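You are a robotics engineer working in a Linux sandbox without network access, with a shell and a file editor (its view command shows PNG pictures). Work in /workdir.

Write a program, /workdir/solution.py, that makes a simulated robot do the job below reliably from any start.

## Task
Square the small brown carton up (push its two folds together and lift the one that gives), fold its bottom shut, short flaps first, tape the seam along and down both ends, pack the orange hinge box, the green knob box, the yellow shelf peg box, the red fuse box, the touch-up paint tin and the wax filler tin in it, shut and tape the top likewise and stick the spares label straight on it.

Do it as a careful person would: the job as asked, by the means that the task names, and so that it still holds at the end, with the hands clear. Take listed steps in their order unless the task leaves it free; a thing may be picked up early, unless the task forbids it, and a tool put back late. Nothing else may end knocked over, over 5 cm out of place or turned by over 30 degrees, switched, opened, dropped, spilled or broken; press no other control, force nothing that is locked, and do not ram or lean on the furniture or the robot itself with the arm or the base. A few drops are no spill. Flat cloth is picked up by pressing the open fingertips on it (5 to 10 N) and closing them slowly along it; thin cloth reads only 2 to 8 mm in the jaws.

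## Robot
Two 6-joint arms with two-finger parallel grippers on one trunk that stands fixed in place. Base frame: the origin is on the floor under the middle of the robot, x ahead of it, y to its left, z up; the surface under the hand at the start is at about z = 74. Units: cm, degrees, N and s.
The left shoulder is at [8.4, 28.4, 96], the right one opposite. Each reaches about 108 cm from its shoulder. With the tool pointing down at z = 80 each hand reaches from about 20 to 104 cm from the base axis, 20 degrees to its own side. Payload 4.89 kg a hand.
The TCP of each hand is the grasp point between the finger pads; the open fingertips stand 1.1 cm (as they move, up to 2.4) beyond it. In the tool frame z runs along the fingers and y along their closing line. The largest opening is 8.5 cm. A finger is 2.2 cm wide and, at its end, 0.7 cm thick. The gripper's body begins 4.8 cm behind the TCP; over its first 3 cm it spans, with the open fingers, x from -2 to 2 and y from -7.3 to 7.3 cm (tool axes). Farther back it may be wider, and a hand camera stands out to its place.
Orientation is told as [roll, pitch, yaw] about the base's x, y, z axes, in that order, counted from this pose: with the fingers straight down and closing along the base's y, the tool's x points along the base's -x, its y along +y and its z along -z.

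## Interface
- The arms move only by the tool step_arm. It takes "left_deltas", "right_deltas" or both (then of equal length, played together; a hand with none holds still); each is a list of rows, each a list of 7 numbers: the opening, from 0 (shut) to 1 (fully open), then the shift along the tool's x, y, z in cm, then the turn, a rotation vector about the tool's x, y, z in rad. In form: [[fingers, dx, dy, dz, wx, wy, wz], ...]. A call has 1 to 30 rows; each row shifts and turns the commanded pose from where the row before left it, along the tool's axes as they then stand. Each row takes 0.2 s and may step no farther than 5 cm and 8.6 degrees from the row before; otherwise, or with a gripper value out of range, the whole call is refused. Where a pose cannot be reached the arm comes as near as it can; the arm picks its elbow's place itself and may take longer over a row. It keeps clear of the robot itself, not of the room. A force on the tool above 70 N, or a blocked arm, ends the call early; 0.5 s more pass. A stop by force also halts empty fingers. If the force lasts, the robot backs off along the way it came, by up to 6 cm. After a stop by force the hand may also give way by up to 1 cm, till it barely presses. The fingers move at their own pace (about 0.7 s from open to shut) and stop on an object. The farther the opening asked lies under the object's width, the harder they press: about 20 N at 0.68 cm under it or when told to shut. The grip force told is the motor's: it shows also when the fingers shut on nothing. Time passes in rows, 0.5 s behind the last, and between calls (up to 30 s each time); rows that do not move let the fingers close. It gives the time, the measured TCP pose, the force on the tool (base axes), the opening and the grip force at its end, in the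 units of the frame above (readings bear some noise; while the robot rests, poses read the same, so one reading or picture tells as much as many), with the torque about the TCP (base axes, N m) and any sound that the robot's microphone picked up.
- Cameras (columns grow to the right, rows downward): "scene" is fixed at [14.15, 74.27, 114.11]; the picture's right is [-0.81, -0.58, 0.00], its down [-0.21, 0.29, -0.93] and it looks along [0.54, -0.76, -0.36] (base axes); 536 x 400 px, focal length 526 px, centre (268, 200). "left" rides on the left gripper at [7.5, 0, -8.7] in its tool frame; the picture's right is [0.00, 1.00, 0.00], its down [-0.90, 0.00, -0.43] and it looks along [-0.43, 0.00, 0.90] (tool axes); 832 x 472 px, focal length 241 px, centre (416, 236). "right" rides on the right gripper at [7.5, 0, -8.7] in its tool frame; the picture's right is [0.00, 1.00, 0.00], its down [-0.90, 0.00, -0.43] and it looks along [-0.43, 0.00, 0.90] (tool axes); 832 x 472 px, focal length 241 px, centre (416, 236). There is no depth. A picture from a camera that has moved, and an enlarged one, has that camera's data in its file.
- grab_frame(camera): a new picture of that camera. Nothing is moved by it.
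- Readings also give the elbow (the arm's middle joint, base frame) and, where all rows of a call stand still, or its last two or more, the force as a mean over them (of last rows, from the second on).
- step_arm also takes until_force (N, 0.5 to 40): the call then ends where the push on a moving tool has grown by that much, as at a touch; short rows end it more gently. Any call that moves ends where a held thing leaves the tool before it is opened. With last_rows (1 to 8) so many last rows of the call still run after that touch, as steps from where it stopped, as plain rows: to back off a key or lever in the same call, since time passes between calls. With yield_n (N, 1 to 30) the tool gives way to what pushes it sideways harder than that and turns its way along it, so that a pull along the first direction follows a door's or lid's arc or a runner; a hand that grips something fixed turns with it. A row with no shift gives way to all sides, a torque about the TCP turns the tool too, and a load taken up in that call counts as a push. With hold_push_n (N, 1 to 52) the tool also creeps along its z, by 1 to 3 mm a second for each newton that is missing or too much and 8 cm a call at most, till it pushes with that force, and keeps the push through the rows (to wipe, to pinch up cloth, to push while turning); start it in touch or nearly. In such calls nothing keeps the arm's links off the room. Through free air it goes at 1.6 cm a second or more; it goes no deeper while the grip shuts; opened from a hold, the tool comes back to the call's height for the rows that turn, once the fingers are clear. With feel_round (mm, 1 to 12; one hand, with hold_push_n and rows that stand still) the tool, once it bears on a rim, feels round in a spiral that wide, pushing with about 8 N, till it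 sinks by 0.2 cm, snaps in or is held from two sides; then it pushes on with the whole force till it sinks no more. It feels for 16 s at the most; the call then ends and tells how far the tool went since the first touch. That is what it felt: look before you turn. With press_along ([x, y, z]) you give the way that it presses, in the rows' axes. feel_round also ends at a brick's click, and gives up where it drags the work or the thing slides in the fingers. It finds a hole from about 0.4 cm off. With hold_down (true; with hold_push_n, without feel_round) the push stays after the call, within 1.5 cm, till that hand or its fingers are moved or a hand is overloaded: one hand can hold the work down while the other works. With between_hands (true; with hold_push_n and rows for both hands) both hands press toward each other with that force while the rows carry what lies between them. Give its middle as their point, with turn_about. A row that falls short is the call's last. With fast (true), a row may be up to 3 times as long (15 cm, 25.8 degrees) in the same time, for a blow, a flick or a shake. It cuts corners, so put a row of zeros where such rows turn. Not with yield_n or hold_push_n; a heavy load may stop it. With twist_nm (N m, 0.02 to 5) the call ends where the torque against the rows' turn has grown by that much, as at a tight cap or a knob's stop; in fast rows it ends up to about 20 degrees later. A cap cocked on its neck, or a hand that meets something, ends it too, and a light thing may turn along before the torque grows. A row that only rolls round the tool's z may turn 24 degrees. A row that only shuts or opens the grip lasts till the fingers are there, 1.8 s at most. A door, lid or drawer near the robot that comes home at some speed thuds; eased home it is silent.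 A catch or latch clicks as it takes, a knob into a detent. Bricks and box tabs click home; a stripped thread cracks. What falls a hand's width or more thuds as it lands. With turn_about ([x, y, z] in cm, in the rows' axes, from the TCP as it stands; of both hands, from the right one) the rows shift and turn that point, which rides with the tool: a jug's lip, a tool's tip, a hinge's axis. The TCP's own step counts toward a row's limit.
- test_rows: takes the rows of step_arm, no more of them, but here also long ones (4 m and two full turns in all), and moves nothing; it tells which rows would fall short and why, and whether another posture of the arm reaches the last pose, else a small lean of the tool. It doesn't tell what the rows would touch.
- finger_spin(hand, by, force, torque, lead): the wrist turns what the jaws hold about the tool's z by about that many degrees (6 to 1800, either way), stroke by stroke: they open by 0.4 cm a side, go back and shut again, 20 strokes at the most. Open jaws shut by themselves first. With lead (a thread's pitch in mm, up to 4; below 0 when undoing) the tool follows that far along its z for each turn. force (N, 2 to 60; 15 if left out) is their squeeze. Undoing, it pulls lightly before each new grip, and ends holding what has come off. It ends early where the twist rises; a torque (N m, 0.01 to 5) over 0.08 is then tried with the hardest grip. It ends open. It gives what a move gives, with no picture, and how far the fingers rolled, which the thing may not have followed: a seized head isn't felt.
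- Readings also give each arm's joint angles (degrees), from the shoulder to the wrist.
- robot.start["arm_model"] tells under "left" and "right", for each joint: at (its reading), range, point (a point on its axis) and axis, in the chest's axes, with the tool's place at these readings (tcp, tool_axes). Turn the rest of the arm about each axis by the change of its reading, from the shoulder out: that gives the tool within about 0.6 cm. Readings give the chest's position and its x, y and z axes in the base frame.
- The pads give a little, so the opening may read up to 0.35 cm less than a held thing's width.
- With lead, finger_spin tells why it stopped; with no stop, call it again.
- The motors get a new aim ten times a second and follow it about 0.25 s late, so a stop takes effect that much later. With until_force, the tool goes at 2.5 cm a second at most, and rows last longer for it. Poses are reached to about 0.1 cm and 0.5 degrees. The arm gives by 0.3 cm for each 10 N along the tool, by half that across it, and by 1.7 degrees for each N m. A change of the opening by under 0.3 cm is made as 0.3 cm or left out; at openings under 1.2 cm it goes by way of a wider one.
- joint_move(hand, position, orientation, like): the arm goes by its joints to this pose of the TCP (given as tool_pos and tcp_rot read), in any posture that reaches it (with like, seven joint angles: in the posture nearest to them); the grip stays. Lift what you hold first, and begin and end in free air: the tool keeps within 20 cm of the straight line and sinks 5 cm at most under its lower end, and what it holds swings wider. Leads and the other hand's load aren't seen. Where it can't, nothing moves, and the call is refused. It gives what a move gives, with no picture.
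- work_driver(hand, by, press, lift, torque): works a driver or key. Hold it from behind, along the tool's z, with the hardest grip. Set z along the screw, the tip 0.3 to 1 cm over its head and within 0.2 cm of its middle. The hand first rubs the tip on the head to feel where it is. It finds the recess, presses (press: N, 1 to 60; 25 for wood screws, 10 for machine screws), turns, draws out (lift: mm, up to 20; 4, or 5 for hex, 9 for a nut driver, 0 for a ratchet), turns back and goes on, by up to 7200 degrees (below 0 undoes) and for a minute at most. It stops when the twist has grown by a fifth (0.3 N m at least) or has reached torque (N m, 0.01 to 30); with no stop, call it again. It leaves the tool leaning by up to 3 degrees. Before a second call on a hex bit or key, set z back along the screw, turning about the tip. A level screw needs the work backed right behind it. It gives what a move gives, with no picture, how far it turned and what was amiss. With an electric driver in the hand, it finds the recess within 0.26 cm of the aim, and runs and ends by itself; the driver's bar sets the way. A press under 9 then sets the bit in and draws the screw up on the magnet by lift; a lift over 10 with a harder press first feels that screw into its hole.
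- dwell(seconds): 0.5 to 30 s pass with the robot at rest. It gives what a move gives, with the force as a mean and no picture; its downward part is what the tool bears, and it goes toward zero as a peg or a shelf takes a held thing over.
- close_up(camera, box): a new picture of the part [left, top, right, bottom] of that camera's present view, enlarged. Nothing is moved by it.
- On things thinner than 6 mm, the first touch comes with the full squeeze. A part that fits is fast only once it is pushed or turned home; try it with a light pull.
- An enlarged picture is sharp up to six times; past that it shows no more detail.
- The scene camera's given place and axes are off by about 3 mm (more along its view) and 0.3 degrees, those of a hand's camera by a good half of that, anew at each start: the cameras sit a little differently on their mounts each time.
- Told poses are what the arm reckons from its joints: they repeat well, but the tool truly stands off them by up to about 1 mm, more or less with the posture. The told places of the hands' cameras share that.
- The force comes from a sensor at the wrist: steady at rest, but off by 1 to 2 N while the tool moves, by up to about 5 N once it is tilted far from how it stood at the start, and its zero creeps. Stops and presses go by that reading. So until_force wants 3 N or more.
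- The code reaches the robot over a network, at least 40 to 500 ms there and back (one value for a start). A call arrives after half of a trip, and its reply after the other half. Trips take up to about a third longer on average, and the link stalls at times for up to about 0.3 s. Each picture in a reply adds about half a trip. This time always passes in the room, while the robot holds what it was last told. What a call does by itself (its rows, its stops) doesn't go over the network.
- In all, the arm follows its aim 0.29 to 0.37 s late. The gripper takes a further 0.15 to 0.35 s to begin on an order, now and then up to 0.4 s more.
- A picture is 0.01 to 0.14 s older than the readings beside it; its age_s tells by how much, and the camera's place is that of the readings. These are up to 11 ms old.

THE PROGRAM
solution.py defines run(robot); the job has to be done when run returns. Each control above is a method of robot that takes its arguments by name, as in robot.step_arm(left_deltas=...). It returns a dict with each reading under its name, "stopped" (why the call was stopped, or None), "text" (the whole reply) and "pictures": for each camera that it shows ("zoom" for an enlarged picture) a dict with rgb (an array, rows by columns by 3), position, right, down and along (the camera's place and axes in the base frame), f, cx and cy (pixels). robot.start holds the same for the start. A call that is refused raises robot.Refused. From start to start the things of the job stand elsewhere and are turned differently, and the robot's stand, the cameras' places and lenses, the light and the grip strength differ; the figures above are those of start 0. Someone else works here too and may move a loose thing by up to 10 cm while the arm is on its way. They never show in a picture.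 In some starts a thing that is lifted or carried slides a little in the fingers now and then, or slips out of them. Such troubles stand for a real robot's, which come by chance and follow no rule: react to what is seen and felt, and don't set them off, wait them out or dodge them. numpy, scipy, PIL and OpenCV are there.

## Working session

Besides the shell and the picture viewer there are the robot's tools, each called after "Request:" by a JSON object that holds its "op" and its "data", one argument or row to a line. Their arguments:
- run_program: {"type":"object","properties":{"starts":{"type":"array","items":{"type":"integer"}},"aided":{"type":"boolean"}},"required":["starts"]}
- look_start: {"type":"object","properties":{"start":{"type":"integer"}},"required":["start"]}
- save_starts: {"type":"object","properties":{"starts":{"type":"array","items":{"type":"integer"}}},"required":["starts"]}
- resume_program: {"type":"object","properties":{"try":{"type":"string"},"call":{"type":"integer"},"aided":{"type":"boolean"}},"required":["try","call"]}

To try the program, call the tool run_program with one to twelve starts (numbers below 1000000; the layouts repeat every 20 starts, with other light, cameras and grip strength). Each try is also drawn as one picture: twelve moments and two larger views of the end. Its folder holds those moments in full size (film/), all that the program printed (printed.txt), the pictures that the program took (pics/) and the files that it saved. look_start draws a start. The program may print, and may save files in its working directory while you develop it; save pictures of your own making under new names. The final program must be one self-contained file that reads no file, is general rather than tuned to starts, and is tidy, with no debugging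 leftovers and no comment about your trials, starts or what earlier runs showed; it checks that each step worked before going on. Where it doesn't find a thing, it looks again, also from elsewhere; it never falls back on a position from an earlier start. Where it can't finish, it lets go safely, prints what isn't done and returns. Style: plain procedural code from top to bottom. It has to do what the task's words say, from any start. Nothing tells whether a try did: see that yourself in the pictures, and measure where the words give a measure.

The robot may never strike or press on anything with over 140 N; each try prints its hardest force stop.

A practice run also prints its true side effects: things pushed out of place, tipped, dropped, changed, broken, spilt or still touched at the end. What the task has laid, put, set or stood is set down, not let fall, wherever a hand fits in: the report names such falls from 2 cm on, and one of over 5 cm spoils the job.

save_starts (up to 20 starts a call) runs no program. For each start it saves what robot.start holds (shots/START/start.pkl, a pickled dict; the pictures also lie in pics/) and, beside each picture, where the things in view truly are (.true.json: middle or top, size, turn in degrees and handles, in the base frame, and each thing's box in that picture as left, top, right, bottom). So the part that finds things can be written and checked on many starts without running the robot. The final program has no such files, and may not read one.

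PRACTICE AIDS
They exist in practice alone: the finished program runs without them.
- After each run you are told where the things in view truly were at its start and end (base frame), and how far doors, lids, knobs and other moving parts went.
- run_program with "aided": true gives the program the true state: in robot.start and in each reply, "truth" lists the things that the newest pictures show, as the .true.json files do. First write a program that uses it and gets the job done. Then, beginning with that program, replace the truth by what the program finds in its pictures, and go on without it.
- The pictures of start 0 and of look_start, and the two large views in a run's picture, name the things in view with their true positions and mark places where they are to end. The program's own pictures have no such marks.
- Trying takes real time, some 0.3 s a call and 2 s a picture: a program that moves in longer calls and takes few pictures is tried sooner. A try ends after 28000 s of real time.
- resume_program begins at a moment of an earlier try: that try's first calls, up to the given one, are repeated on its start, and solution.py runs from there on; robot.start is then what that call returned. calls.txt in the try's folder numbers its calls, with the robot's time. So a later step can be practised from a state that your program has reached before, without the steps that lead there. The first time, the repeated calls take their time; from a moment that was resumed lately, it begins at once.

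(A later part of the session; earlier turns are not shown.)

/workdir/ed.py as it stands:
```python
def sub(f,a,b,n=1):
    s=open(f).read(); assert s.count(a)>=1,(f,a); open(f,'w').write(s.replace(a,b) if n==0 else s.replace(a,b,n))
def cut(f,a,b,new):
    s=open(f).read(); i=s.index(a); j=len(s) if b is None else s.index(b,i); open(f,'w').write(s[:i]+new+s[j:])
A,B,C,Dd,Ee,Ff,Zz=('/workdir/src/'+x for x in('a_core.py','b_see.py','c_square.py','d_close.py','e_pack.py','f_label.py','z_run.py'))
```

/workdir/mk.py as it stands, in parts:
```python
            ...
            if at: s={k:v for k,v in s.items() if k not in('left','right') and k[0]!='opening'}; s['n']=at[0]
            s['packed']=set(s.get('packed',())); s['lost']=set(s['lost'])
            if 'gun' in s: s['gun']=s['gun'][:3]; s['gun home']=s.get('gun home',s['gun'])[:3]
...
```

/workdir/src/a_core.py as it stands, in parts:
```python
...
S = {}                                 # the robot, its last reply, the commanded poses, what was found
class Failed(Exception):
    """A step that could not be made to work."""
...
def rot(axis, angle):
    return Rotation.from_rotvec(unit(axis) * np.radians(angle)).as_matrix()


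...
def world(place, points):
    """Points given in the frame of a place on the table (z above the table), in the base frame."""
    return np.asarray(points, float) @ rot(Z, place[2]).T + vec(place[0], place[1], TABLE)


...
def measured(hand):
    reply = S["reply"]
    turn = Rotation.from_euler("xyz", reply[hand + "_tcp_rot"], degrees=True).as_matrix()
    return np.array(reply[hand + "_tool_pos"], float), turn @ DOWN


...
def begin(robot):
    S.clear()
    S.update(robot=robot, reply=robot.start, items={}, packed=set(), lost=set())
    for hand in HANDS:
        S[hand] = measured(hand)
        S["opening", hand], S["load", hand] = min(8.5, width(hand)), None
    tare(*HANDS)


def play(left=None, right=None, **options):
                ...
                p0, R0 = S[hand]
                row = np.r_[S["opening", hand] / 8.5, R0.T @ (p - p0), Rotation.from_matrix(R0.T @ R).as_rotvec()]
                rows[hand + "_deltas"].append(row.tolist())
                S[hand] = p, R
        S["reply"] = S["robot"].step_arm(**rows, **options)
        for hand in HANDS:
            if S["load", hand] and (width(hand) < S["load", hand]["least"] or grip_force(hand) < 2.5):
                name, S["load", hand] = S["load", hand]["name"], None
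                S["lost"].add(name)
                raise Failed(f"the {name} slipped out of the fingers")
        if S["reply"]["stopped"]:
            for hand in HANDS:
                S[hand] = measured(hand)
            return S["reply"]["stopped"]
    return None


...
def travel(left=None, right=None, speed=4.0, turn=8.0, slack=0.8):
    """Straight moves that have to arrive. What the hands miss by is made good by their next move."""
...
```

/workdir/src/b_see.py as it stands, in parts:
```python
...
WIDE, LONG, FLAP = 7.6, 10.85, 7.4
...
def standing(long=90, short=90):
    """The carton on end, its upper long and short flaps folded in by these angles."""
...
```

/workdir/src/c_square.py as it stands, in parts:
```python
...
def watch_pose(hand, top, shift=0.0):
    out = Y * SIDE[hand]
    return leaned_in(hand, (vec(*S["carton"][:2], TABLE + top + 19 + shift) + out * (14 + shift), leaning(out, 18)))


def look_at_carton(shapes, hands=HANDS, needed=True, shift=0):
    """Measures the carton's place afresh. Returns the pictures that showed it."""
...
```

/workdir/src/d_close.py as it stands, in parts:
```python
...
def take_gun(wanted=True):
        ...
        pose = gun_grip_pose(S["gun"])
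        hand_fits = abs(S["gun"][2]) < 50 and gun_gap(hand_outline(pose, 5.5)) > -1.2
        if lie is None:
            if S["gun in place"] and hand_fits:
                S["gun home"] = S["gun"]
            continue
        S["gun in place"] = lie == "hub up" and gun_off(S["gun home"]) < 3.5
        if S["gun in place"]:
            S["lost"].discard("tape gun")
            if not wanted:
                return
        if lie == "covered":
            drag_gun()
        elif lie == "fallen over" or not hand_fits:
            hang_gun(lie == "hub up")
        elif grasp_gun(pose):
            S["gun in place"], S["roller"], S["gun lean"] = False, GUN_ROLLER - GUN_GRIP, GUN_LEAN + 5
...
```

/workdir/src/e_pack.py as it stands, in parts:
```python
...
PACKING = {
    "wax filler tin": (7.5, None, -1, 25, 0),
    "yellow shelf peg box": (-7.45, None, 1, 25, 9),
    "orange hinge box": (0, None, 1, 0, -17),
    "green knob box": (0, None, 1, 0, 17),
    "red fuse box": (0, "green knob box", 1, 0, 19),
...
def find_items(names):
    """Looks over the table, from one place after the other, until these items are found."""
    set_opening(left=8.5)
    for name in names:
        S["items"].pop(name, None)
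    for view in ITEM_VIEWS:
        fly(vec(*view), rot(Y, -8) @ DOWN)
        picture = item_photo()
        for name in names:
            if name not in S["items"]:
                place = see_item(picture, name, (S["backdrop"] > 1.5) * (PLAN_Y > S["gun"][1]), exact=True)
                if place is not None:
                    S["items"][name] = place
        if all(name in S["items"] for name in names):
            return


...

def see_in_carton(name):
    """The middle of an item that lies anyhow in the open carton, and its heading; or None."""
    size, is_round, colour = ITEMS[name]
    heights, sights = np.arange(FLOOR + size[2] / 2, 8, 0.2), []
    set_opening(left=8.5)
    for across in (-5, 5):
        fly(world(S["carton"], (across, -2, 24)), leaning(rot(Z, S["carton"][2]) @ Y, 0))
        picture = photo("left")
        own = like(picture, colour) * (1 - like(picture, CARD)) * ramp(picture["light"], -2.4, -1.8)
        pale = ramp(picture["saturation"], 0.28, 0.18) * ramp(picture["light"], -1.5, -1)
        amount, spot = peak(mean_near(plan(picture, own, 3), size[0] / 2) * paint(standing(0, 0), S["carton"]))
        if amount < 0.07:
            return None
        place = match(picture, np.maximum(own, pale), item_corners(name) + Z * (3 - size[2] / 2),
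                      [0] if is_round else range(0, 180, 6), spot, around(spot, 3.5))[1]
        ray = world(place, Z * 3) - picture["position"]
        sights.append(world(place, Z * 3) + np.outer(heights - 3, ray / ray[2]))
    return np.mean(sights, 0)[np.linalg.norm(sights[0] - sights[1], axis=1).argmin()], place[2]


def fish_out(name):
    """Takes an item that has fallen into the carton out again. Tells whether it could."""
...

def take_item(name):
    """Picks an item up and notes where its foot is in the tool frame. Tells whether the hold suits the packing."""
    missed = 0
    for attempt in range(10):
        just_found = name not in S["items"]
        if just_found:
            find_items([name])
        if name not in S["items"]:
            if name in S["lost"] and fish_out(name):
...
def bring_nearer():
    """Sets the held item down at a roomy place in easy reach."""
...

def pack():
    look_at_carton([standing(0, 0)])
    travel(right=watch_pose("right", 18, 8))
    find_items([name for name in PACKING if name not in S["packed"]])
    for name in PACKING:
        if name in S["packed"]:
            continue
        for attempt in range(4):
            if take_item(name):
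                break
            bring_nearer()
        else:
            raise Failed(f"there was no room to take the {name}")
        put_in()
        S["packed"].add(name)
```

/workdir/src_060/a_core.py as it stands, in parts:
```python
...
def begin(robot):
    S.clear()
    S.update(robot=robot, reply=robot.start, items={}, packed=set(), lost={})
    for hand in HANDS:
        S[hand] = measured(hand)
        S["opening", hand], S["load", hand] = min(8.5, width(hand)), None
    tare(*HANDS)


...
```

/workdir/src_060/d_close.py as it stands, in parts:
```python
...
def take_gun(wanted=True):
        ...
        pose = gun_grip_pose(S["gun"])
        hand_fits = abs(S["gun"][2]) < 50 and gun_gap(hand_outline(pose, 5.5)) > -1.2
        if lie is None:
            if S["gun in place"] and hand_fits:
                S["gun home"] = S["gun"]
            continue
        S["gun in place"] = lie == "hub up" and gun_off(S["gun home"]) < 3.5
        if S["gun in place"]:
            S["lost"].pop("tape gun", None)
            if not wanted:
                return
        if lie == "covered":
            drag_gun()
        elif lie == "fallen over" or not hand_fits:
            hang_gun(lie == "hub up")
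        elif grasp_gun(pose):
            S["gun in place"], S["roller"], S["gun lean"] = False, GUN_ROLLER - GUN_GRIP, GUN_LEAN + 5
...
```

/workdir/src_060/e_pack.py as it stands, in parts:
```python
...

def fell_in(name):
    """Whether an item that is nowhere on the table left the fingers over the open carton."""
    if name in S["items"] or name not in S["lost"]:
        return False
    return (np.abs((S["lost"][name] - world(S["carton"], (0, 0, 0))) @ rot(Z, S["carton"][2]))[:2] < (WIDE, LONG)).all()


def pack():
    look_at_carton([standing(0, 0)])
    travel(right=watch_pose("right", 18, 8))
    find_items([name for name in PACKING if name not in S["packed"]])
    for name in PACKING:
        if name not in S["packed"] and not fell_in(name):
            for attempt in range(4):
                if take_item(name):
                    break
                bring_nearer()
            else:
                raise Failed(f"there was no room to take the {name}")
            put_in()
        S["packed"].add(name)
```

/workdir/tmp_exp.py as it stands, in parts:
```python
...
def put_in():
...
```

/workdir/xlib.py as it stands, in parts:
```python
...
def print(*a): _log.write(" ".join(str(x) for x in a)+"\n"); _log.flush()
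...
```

```bash
cd /workdir && cat src/b_see.py
```

```text
# ---------------------------------------------------------------- pictures

CAMERA = vec(7.5, 0, -8.7)             # in the tool frame
CAMERA_AXES = np.column_stack([vec(0, 1, 0), vec(-0.9024, 0, -0.431), vec(-0.431, 0, 0.9024)])
FINGER_ROW = 268                       # below this row the fingers come into the picture

# Colours as ranges of hue (degrees) and saturation in the plane of log(red / green), log(blue / green).
TABLE_COLOUR = vec(-0.15, 0.11)
CARD = (-75, -44, 0.2, 0.55)
TAPE = (-70, -44, 0.55, 0.95)
BLUE = (120, 160, 0.36, 2)

# Things to pack: length, width and height, whether round, and colour.
ITEMS = {
    "orange hinge box": ((8.5, 5.0, 3.6), False, (-66, -38, 0.72, 3)),
    "green knob box": ((7.0, 3.6, 3.6), False, (-160, -120, 0.35, 3)),
    "yellow shelf peg box": ((5.5, 4.0, 2.6), False, (-95, -70, 0.6, 3)),
    "red fuse box": ((5.0, 3.0, 2.8), False, (-22, 12, 0.4, 3)),
    "touch-up paint tin": ((4.6, 4.6, 4.0), True, (115, 165, 0.28, 2)),
    "wax filler tin": ((5.0, 5.0, 2.4), True, (-52, -25, 0.3, 0.75)),
}


def project(picture, points):
    d = np.asarray(points, float) - picture["position"]
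    depth = np.maximum(d @ picture["along"], 1e-3)
    return np.stack([picture["cx"] + picture["f"] * (d @ picture["right"]) / depth,
                     picture["cy"] + picture["f"] * (d @ picture["down"]) / depth], -1)


def sample(image, pixels):
    pixels = np.clip(pixels - 0.5, -1e4, 1e4).astype(np.float32)
    return cv2.remap(image, pixels[..., 0], pixels[..., 1], cv2.INTER_LINEAR, borderValue=0)


def develop(picture, hand, opening):
    """Adds the colours relative to the table, and which pixels the gripper leaves free."""
    light = np.log(cv2.GaussianBlur(picture["rgb"].astype(np.float32), (0, 0), 0.8) + 4)
    colour = np.dstack([light[..., 0] - light[..., 1], light[..., 2] - light[..., 1], light[..., 1]])
    rows, columns = np.indices(colour.shape[:2])
    across, down = (columns - picture["cx"]) / picture["f"], (rows - picture["cy"]) / picture["f"]
    picture["free"] = ((down < (FINGER_ROW - 236) / 241) | (down < 0.58) & (np.abs(across) < 0.041 * opening - 0.03))
    if ("table colour", hand) not in S:
        pixels = project(picture, block(np.arange(62, 92), np.arange(-45, 55), (TABLE,)))[None]
        seen = sample(colour, pixels)[sample(picture["free"].astype(np.float32), pixels) > 0.99]
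        blueness = seen[:, 1] - seen[:, 0]
        S["table colour", hand] = np.median(seen[np.abs(blueness - np.percentile(blueness, 72)) < 0.08], 0)
    red, blue, picture["light"] = np.moveaxis(colour - S["table colour", hand], -1, 0)
    picture["off table"] = np.hypot(red, blue)
    red, blue = red + TABLE_COLOUR[0], blue + TABLE_COLOUR[1]
    picture["hue"], picture["saturation"] = np.degrees(np.arctan2(blue, red)), np.hypot(red, blue)
    return picture


def photo(hand, points=None):
    """A picture from a hand; with points, enlarged to the part that shows them."""
    box = None
    if points is not None:
        p, R = measured(hand)
        right, down, along = (R @ CAMERA_AXES).T
        view = dict(position=p + R @ CAMERA, right=right, down=down, along=along, f=241.3, cx=416, cy=236)
        pixels = project(view, points)
        low, high = np.maximum(pixels.min(0), 0), np.minimum(pixels.max(0), (832, 472))
        if (high - low).min() > 20:
            box = [int(v) for v in (*low, *high)]
    if box:
        picture = S["robot"].close_up(camera=hand, box=box)["pictures"]["zoom"]
    else:
        picture = S["robot"].grab_frame(camera=hand)["pictures"][hand]
    return develop(dict(picture), hand, width(hand))


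def ramp(values, low, high):
    return np.clip((values - low) / (high - low), 0, 1).astype(np.float32)


def like(picture, colour):
    """1 where the picture has that colour, else 0."""
    hue, saturation = picture["hue"], picture["saturation"]
    return (ramp(hue - colour[0], -3, 3) * ramp(colour[1] - hue, -3, 3)
            * ramp(saturation / colour[2], 0.85, 1.15) * ramp(saturation / colour[3], 1.1, 0.9))


def white(picture):
    return ramp(picture["saturation"], 0.2, 0.12) * ramp(picture["light"], 0.05, 0.35)


def not_table(picture):
    return np.maximum(ramp(picture["off table"], 0.06, 0.17), ramp(picture["light"], -0.55, -0.85))


GRID = 0.25                            # cell of the plans of the table
PLAN_X, PLAN_Y = np.arange(35, 118, GRID), np.arange(-72, 78, GRID)


def plan(picture, image, height):
    """An image drawn on a level plane that high above the table; rows are x, columns y."""
    x, y = np.meshgrid(PLAN_X, PLAN_Y, indexing="ij")
    pixels = project(picture, np.dstack([x, y, np.full_like(x, TABLE + height)]))
    return sample(image * picture["free"].astype(np.float32), pixels)


def cells(points):
    """Base-frame points as (column, row) of a plan."""
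    points = np.asarray(points)
    return np.stack([points[..., 1] - PLAN_Y[0], points[..., 0] - PLAN_X[0]], -1) / GRID


def on_plan(layer, points):
    return sample(layer.astype(np.float32), cells(points)[None] + 0.5)[0]


def mean_near(layer, radius):
    """The mean of a plan over a disc around each cell."""
    n = 2 * int(radius / GRID) + 1
    disc = cv2.getStructuringElement(cv2.MORPH_ELLIPSE, (n, n)).astype(np.float32)
    return cv2.filter2D(layer, -1, disc / disc.sum(), borderType=cv2.BORDER_CONSTANT)


def peak(layer):
    i, j = np.unravel_index(layer.argmax(), layer.shape)
    return layer[i, j], vec(PLAN_X[i], PLAN_Y[j])


def around(point, radius):
    """A plan of the cells within that radius of a point."""
    return (np.hypot(PLAN_X[:, None] - point[0], PLAN_Y - point[1]) <= radius).astype(np.float32)


def match(picture, image, corners, headings, guess, where):
    """Where the silhouette of a convex thing best fills an image with nothing around it: (score, place)."""
    height, eye = corners[:, 2].mean(), picture["position"]
    layer = plan(picture, image, height)
    best = (-np.inf, None)
    for heading in headings:
        points = world((*guess[:2], heading), corners)
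        shadow = (eye + (points - eye) * ((eye[2] - TABLE - height) / (eye[2] - points[:, 2:])))[:, :2] - guess[:2]
        n = int(np.abs(shadow).max() / GRID) + 5
        inside = np.zeros((2 * n + 1, 2 * n + 1), np.float32)
        cv2.fillConvexPoly(inside, cv2.convexHull(np.int32(np.round(shadow[:, ::-1] / GRID + n))), 1)
        rim = cv2.dilate(inside, cv2.getStructuringElement(cv2.MORPH_ELLIPSE, (9, 9))) - inside
        score, spot = peak(cv2.filter2D(layer, -1, inside / inside.sum() - 0.7 * rim / rim.sum()) * where)
        if score > best[0]:
            best = (score, np.r_[spot, heading])
    return best


def fit(parts, place, reaches=(1.5, 0.8, 0.5, 0.4), turns=True):
    """Moves a place until the outlines of convex parts, (picture, image, corners), lie on the images' edges.

    Returns the place and the share of the visible outline that has an edge under it."""
    place, share = np.array(place, float), 0.0
    for reach in reaches:
        slopes, misses, weights = [], [], []
        for picture, image, corners in parts:
            points = world(place, corners)
            pixels = project(picture, points)
            scale = picture["f"] / np.linalg.norm(points.mean(0) - picture["position"])
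            hull = cv2.convexHull(pixels.astype(np.float32), returnPoints=False)[:, 0]
            spots, normals = [], []
            for i, j in zip(hull, np.roll(hull, -1)):
                n = int(np.linalg.norm(pixels[j] - pixels[i]) / (0.3 * scale) + 0.5)
                if n:
                    along = unit(pixels[j] - pixels[i])
                    spots += [points[i] + (points[j] - points[i]) * (k + 0.5) / n for k in range(n)]
                    normals += [(along[1], -along[0])] * n
            spots, normals = np.array(spots), np.array(normals)
            at = project(picture, spots)
            offsets = np.arange(-reach - 0.3, reach + 0.31, 0.03)
            probes = at[:, None] + normals[:, None] * offsets[None, :, None] * scale
            seen = sample(picture["free"].astype(np.float32), probes).min(1) > 0.99
            sums = np.cumsum(sample(image, probes), 1)
            drop = (2 * sums[:, 10:-10] - sums[:, :-20] - sums[:, 20:]) / 10
            best = (drop * (1 - 0.25 * (offsets[10:-10] / reach) ** 2)).argmax(1)
            motions = (X, Y, np.cross(Z, spots - vec(place[0], place[1], 0)) * np.radians(1) * turns)
            slope = [((project(picture, spots + 0.01 * m) - at) * normals).sum(1) * 100 / scale for m in motions]
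            slopes.append(np.transpose(slope + [np.ones(len(at))])[seen])
            misses.append(offsets[10:-10][best][seen] + 0.015)
            weights.append(ramp(drop[np.arange(len(best)), best], 0.15, 0.45)[seen])
        slopes, misses, weights = map(np.concatenate, (slopes, misses, weights))
        if weights.sum() < 8:
            return place, 0.0
        change = np.zeros(4)              # x, y, heading, and how far blur swells the outline
        for spread in (reach, reach / 2, reach / 4, reach / 4):
            w = weights / (1 + ((misses - slopes @ change) / spread) ** 2) ** 2
            normal = slopes.T @ (slopes * w[:, None]) + np.diag([0.3, 0.3, 0.002, 0.15 * w.sum()])
            change = np.linalg.solve(normal, slopes.T @ (w * misses))
        place += change[:3]
        share = (weights * (np.abs(misses - slopes @ change) < 0.25)).mean()
    return place, share


def item_corners(name):
    size, is_round, _ = ITEMS[name]
    if is_round:
        return drum(0, 0, size[0] / 2, (0, size[2]))
    return block((-size[0] / 2, size[0] / 2), (-size[1] / 2, size[1] / 2), (0, size[2]))


def see_item(picture, name, where=1.0, exact=False):
    """The place of an item, or None; `where` is a plan of the cells that it may lie in."""
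    size, is_round, colour = ITEMS[name]
    solid = not_table(picture)
    if is_round:
        solid = np.maximum(solid, ramp(picture["light"], -0.35, -0.6))
    own = like(picture, colour) * (ramp(picture["light"], -0.2, -0.45) if is_round else 1)
    alone = ramp(mean_near(plan(picture, 1 - solid, size[2] / 2), 7), 0.15, 0.3)
    amount, spot = peak(mean_near(plan(picture, own, size[2]), 2) * alone * where)
    if amount < 0.08:
        return None
    corners = item_corners(name)
    score, place = match(picture, solid, corners, [0] if is_round else range(0, 180, 10), spot, around(spot, 4))
    if score < 0.4:
        return None
    fitted, share = fit([(picture, solid, corners)], place, (0.8, 0.6, 0.5), not is_round)
    return fitted if share > 0.45 else None if exact else place


# The flat carton about its middle: its folds lie at y = +-17.75, its flaps' ends at x = +-12.45.
FLAT = np.vstack([block((-12.45, 12.45), (17.6,), (0, 0.7)), block((-12.45, 12.45), (-17.4,), (0, 1.1)),
                  block((-5, 5), (17.75, -17.75), (0.35, 0.8))])


def see_flat(pictures):
    cards = [like(picture, CARD) for picture in pictures]
    score, place = max((match(picture, card, FLAT, range(-60, 61, 4), picture["position"], 1.0)
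                        for picture, card in zip(pictures, cards)), key=lambda found: found[0])
    place, share = fit([(picture, card, FLAT) for picture, card in zip(pictures, cards)], place)
    return place if score > 0.45 and share > 0.25 and score + share > 1.05 else None


# The squared carton: half its outer width and length, and the length of a flap.
WIDE, LONG, FLAP = 7.6, 10.85, 7.4
WALL = 10.1
CARDBOARD = 0.35


def standing(long=90, short=90):
    """The carton on end, its upper long and short flaps folded in by these angles."""
    hinge = S["middle"] + WALL / 2
    x, y = WIDE - CARDBOARD - FLAP * sin(long) + CARDBOARD * cos(long), LONG - FLAP * sin(short)
    return np.vstack([block((-WIDE, WIDE), (-10.4, 10.4), (0.1, hinge)), block((-7.1, 7.1), (-LONG, LONG), (0.4, hinge - 0.2)),
                      block((-x, x), (-10.2, 10.2), (hinge + FLAP * cos(long) + CARDBOARD * sin(long),)),
                      block((-6.9, 6.9), (-y, y), (hinge - CARDBOARD + FLAP * cos(short),))])


def lying(far, skew=0.0):
    """The carton on its side, open flaps toward the robot, its top that far to the right of its foot."""
    ends = (-WALL / 2 - FLAP, far)
    corners = np.vstack([block(ends, (-10.3, 10.3), (-WIDE, WIDE)), block(ends, (-LONG, LONG), (-7, 7))])
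    return corners + np.outer(corners[:, 2], vec(0, -skew / 2 / WIDE, 0)) + Z * WIDE


def see_carton(pictures, shapes, guess):
    """The place of the carton, in one of these shapes, or None."""
    cards = [like(picture, CARD[:3] + TAPE[3:]) for picture in pictures]

    def fits(place):
        return [fit([(p, card, shape) for p, card in zip(pictures, cards)], place, (2.0, 1.0, 0.5, 0.4)) for shape in shapes]

    place, share = max(fits(guess), key=lambda found: found[1])
    if share < 0.65:
        seeds = [match(p, card, shapes[0], guess[2] + np.arange(-45, 46, 9), guess, around(guess, 16))[1]
                 for p, card in zip(pictures, cards)]
        place, share = max([(place, share)] + [found for seed in seeds for found in fits(seed)], key=lambda found: found[1])
    return place if share > 0.45 else None


# The gun about the middle of its handle, its nose along x.
GUN_ROLL = vec(13.2, 2.6, 0)
GUN_HANDLE = block((-6, 6), (-1, 1), (1.4, 4.4))


def see_gun(picture):
    """The gun's place and how it lies: "hub up", "covered" (its handle is) or "fallen over". Both may be None."""
    roll, blue = like(picture, TAPE), like(picture, BLUE)
    rolls, handles = plan(picture, roll, 5.4), plan(picture, blue, 3.5)
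    bodies = mean_near(plan(picture, not_table(picture), 4), 1)

    def share(layer, place, points):
        return on_plan(layer, world(place, points)).mean()

    handle, nose = block(np.arange(-5, 6), (-0.4, 0.4), (0,)), block((20, 22, 23.5), (-2.5,), (0,))
    amount, hub = peak(mean_near(plan(picture, blue, 5.4), 3) * ramp(mean_near(rolls, 5.5), 0.1, 0.45))
    if amount > 0.55:
        places = [np.r_[hub - (rot(Z, a) @ GUN_ROLL)[:2], a] for a in range(-180, 180, 2)]
        place = max(places, key=lambda p: share(handles, p, handle) + 0.5 * share(bodies, p, nose))
        if share(handles, place, handle) < 0.7:
            return place, "covered"
        parts = [(picture, like(picture, TAPE[:2] + (0.25, 2)), drum(*GUN_ROLL[:2], 5.5, (0.4, 5.4))), (picture, blue, GUN_HANDLE)]
        return fit(parts, place, (1.2, 0.6, 0.4, 0.4))[0], "hub up"
    score, place = match(picture, blue, GUN_HANDLE, range(0, 180, 6), picture["position"], mean_near(rolls, 18) > 0.005)
    place, outline = fit([(picture, blue, GUN_HANDLE)], place, (0.8, 0.5))
    if score < 0.55 or outline < 0.5:
        return None, None
    ahead, weights = block((8, 10, 13), (0,), (0,)), bodies + 4 * mean_near(rolls, 6)
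    return max((np.r_[place[:2], wrap(place[2] + a)] for a in (0, 180)), key=lambda p: share(weights, p, ahead)), "fallen over"


# The label about its middle, its free end toward -x. Its far end bears a dark band.
LABEL = (10.5, 7.0)
LABEL_BAND = 2.1
DISPENSER = 7.5


def label_paper(height):
    return block((-LABEL[0] / 2, LABEL[0] / 2 - LABEL_BAND), (-LABEL[1] / 2, LABEL[1] / 2), (height,))


def see_label(picture, height=DISPENSER, headings=range(-70, 71, 7), where=1.0):
    paper, bright = label_paper(height), white(picture)
    score, place = match(picture, bright, paper, headings, picture["position"], where)
    if score < 0.55:
        return None
    place, share = fit([(picture, bright, paper)], place, (0.8, 0.5, 0.4))
    return place if share > 0.6 else None
```

```bash
cd /workdir && cp -r src src_062 && cat > p1.py <<'EOF'
from ed import *
cut(Ee,'def see_in_carton(name):','def take_item(name):','')
sub(Ee,'''        if name not in S["items"]:
            if name in S["lost"] and fish_out(name):
                return False
            break
''','''        if name not in S["items"]:
            break
''')
sub(A,'lost=set())','lost={})')
sub(A,'''                S["lost"].add(name)
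''','''                S["lost"][name] = measured(hand)[0]
''')
sub(Dd,'S["lost"].discard("tape gun")','S["lost"].pop("tape gun", None)')
cut(Ee,'def pack():',None,'''def fell_in(name):
    """Whether an item that is nowhere on the table left the fingers over the open carton."""
    if name in S["items"] or name not in S["lost"]:
        return False
    return (np.abs((S["lost"][name] - world(S["carton"], (0, 0, 0))) @ rot(Z, S["carton"][2]))[:2] < (WIDE, LONG)).all()


def pack():
    look_at_carton([standing(0, 0)])
    travel(right=watch_pose("right", 18, 8))
    find_items([name for name in PACKING if name not in S["packed"]])
    for name in [name for name in PACKING if name not in S["packed"]]:
        if fell_in(name):
            print(f"The {name} slipped into the carton and was not set down there.")
        else:
            for attempt in range(4):
                if take_item(name):
                    break
                bring_nearer()
            else:
                raise Failed(f"there was no room to take the {name}")
            put_in()
        S["packed"].add(name)
''')
sub('/workdir/mk.py',"s['lost']=set(s['lost'])","s['lost']=s['lost'] if isinstance(s['lost'],dict) else {k:np.zeros(3) for k in s['lost']}")
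EOF
python3 p1.py; grep -n "fish\|see_in_carton" hooks.py dev.py; cat hooks.py dev.py
```

```text
hooks.py:19:    trace('see_in_carton',lambda r,n:n[:3]+(' None ' if r is None else ' '+fm((r[0]-world(S['carton'],(0,0,0)))@rot(Z,S['carton'][2]))+' h%.0f '%wrap(r[1],180))+' TRUE '+' '.join(x for x in inside().split(' | ') if x[:3]==n[:3]))
hooks.py:20:    trace('fish_out',lambda r,n:f"{n[:3]} {r} w {width('left'):.2f} F {grip_force('left'):.0f}")
def hooks():
    def titem(n):
        t=D['truth'].get(n); return '' if not t else f"true {fm(t['centre'])} y{t['yaw']:.0f} t{t['tilt']:.0f}"
    def inside():
        c=D['truth'].get('c'); out=[]
        for n in ITEMS:
            t=D['truth'].get(n)
            if t and n in D['fresh']:
                l=(np.array(t['centre'])-world(S['carton'],(0,0,0)))@rot(Z,S['carton'][2])
                if abs(l[0])<9 and abs(l[1])<12: out.append(f"{n[:3]} {fm(l)} y{t['yaw']:.0f} t{t['tilt']:.0f}")
        return ' | '.join(out)
    D['inside']=inside
    def err(r,n):
        t=D['truth'].get(n)
        return 'None' if r is None else fm(r) if not t else 't%.0f err '%t['tilt']+fm(r-vec(*t['centre'][:2],r[2]-wrap(r[2]-t['yaw'],180)*(not ITEMS[n][1])),2)
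    trace('see_item',lambda r,p,n,*a,**k:n[:3]+' '+err(r,n))
    trace('take_item',lambda r,n:f"{n[:3]} span {S['load','left']['span']} w {width('left'):.2f} o {S['opening','left']:.2f} F {grip_force('left'):.0f} suits {r}")
    trace('drag_item',lambda r,n:n[:3]+' to '+fm(measured('left')[0])+' F '+fm(force('left')))
    trace('see_in_carton',lambda r,n:n[:3]+(' None ' if r is None else ' '+fm((r[0]-world(S['carton'],(0,0,0)))@rot(Z,S['carton'][2]))+' h%.0f '%wrap(r[1],180))+' TRUE '+' '.join(x for x in inside().split(' | ') if x[:3]==n[:3]))
    trace('fish_out',lambda r,n:f"{n[:3]} {r} w {width('left'):.2f} F {grip_force('left'):.0f}")
    trace('lower',lambda r,*p:'%.2f F %s'%(r,fm(force('left'))))
    trace('put_in',lambda r:(str(photo('left') and inside()) if len(S['packed'])==5 or VERB else ''))
    trace('see_flat',lambda r,*a:fm(r,2))
    trace('see_gun',lambda r,*a:fm(r[0],1)+f" {r[1]}"+' true '+' '.join(str(D['truth'].get('blue tape gun',{}).get(k)) for k in('handles','yaw','tilt')))
    trace('see_label',lambda r,*a,**k:fm(r,2)+' true '+str({k:D['truth'].get('spares label',{}).get(k) for k in('centre','yaw')}))
    trace('see_carton',lambda r,*a:fm(r,2)+(' CMOVED' if r is not None and np.linalg.norm(r[:2]-a[2][:2])>1.5 else '')+' '+true_carton())
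    trace('roomier_place',lambda r:fm(r-S['flat'])+' edge %.1f'%S['edge'])
    trace('work_place',lambda r:fm(r)+' room %.1f'%on_plan(S["room"],r[None])[0])
    if VERB: trace('squeeze',lambda r,a:'%.1f'%r)
    trace('carry',lambda r,*a,**k:str(r))
    if VERB:
        g=globals()['play']
        def play_(left=None,right=None,**k):
            r=g(left,right,**k); F={h:force(h) for h in HANDS}
            if max(np.linalg.norm(f) for f in F.values())>3 and S.get('loud',1): L('    #%d'%D['n'],*[f"{h[0]} {fm(measured(h)[0]) if p is not None else ''} F {fm(F[h])}" for h,p in zip(HANDS,(left,right)) if p is not None or np.linalg.norm(F[h])>6])
            return r
        globals()['play']=play_
    trace('tape_stroke',lambda r:'roller '+fm(S['roller']-GUN_ROLLER+GUN_GRIP,2)+str(snap('tape') if VERB else ''))
    trace('fold_long_flaps',lambda r:str(r)+str(snap('long') if VERB else '')+flaps())
    trace('hold_shut',lambda r:fm(force('left'))+' z %.2f'%(S['left'][0][2]-hold_pose(0)[0][2]))
    trace('take_gun',lambda r,**k:'w %.2f F %.0f'%(width('right'),grip_force('right')))
    trace('sight_gun',lambda r:f"{r} lean {S['gun lean']:.1f} "+str({k:D['truth'].get('blue tape gun',{}).get(k) for k in('tilt',)}))
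    def tl():
        t=D['truth'].get('spares label'); return t and f"true label {fm((np.array(t['centre'])-world(S['carton'],(0,0,0)))@rot(Z,S['carton'][2]),2)} y{t['yaw']-S['carton'][2]:.1f} t{t['tilt']} z{t['foot_top_z']}"
    f0=fit
    def fit_(parts,place,*a,**k):
        r=f0(parts,place,*a,**k)
        if len(a) and a[0]==(2.0,1.2,0.6,0.4): L('  #%d hang'%D['n'],fm(r[0],2),'share %.2f'%r[1],tl())
        return r
    globals()['fit']=fit_
    trace('pinch_label',lambda r:f"{r} w {width('right')}")
    trace('stick_label',lambda r:tl())
    if VERB: trace('press_label',lambda r,a:fm(force('left'))+str(snap('lab',world(S['carton'],(-3,0,11)),9) if D.setdefault('pl',[]).append(1) or len(D['pl']) in(1,2,3) else '')+tl())
    for n in('drag_gun','tip_gun_over','hang_gun','lay_gun_down','tidy_gun'): trace(n,lambda r,*a:'w %.1f F %.0f'%(width('right'),grip_force('right')))
    trace('tape_shows',lambda r,*a:r)

# ======== DEV ========
import pickle,base64,time,traceback,zlib
from PIL import Image
np.set_printoptions(precision=2,suppress=True,linewidth=200)
_log=open('log.txt','w'); D={'n':0,'truth':{},'t0':time.time(),'q':{}}
def L(*a): _log.write(' '.join(str(x) for x in a)+'\n'); _log.flush()
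def fm(v,n=1): return 'None' if v is None else ','.join(f'{x:.{n}f}' for x in v)
LIMS=np.array([[-170,170],[-95,112],[-999,999],[2,164],[-66,273],[-170,170],[-175,175]])
class Spy:
    def __init__(s,r): s.r=r; s.start=r.start; s.Refused=r.Refused; s.note(r.start)
    def note(s,r):
        for t in r.get('truth') or []:
            n=t['name'].replace('small brown carton','c'); o=D['truth'].get(n)
            if o and (n in ITEMS or n in('blue tape gun','label dispenser','carton leaflet')) and abs(t['centre'][2]-o['centre'][2])<.3 and np.linalg.norm(np.subtract(t['centre'],o['centre']))>1 and t['centre'][2]<(90 if 'leaf' in n else 78) and ('carton' not in S or np.linalg.norm(np.subtract(t['centre'][:2],S['carton'][:2]))>12): L('   #%d MOVED'%D['n'],n,o['centre'],t['centre'])
        for t in r.get('truth') or []: D['truth'][t['name'].replace('small brown carton','c')]=t
        D['fresh']=[t['name'].replace('small brown carton','c') for t in r.get('truth') or []] or D.get('fresh',[])
        for h in HANDS:
            q=r.get(h+'_joint angles')
            if q:
                m=np.minimum(q-LIMS[:,0],LIMS[:,1]-q); m[5]=min(m[5],abs(q[5])); j=m.argmin()
                if m[j]<D['q'].get(h,(99,))[0]: D['q'][h]=(round(float(m[j])),f'j{j}',D['n'])
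    def __getattr__(s,k):
        def f(**kw):
            r=getattr(s.r,k)(**kw); D['n']+=1; s.note(r)
            if r.get('stopped') and (VERB or not('until_force' in kw and 'changed' in r['stopped'] or 'left the tool' in r['stopped'])): L('   #%d stop:'%D['n'],r['stopped'][:60])
            if 'left the tool' in (r.get('stopped') or '') and any(S['load',h] and h+' hand' in r['stopped'] for h in HANDS): L('   #%d SLIP'%D['n'],*[fm(r[h+'_tool_pos'])+' w %.2f F %.0f'%(r[h+'_width'],r[h+'_gripper_force']) for h in HANDS if S['load',h]])
            if 'left_width' in r: D['w']={h:r[h+'_width'] for h in HANDS}
            t=r.get('text','')
            for line in t.split('\n'):
                if line.lower().startswith('sound') or 'thud' in line: L('   #%d'%D['n'],line[:90])
            if k=='step_arm' and not r.get('stopped'):
                for h in HANDS:
                    if h+'_deltas' in kw:
                        e=np.linalg.norm(np.array(r[h+'_tool_pos'])-S[h][0]); F=np.linalg.norm(r[h+'_force'])
                        if e>.6+F*.035 or F>30: L('   #%d %s off %.2f F %s'%(D['n'],h,e,fm(r[h+'_force'])))
            return r
        return f
def flaps(): return ' '.join(f"{''.join(w[0] for w in n.split()[1:])}={t['now']:.0f}" for n,t in D['truth'].items() if 'now' in t and n in D['fresh'])
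def true_carton():
    t=D['truth'].get('c')
    return '' if t is None else f"true c {fm(t['centre'])} y{t['yaw']} t{t['tilt']} "+flaps()
def trace(name,show):
    f=globals()[name]
    def g(*a,**k):
        r=f(*a,**k)
        try: L('  #%d'%D['n'],name,show(r,*a,**k))
        except Exception as e: L('trace',name,repr(e))
        return r
    globals()[name]=g
def snap(n,at=None,half=16):
    rb=S['robot']; p=D.get('scene') or rb.grab_frame(camera='scene')['pictures']['scene']; D['scene']=p
    if at is None: at=world(S['carton'],(0,0,10))
    u=project(p,at); w=half*p['f']/np.linalg.norm(at-p['position'])
    r=rb.close_up(camera='scene',box=[int(x) for x in(max(0,u[0]-w*1.34),max(0,u[1]-w),min(536,u[0]+w*1.34),min(400,u[1]+w))])
    if n: Image.fromarray(r['pictures']['zoom']['rgb']).save(f"s{D['n']:04d}{n}.png")
_run=run
def save(k): pickle.dump({**{k:v for k,v in S.items() if k not in('robot','reply')},'n':D['n']},open(f'state{k}.pkl','wb'))
def mark(t):
    L(f"== {t} (call {D['n']}, clock {S['reply']['clock']:.0f}, real {time.time()-D['t0']:.0f})",D['q'] if any(v[0]<10 for v in D['q'].values()) else ''); D['q']={}
def run(robot):
    b=begin
    def begin_(r):
        b(r)
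        if STATE:
            st=min(pickle.loads(zlib.decompress(base64.b64decode(STATE))),key=lambda s:sum(np.linalg.norm(s.get(h,S[h])[0]-S[h][0]) for h in HANDS)); D['n']=st.pop('n'); S.update(st)
    globals()['begin']=begin_
    hooks()
    def wrapped(i,name,step):
        def f():
            if i not in D: save(i)
            D[i]=1; mark(f'{i} {name}')
            try: step()
            except Exception as e:
                L('FAILED #%d'%D['n'],repr(e) if isinstance(e,Failed) else traceback.format_exc()[-900:]); save('F%d'%D['n']); raise
            if i==LAST: save(i+1)
        return f
    STEPS[:]=[(n,wrapped(i,n,s),t) for i,(n,s,t) in enumerate(STEPS) if FIRST<=i<=LAST]
    _run(Spy(robot)); mark('end')
```

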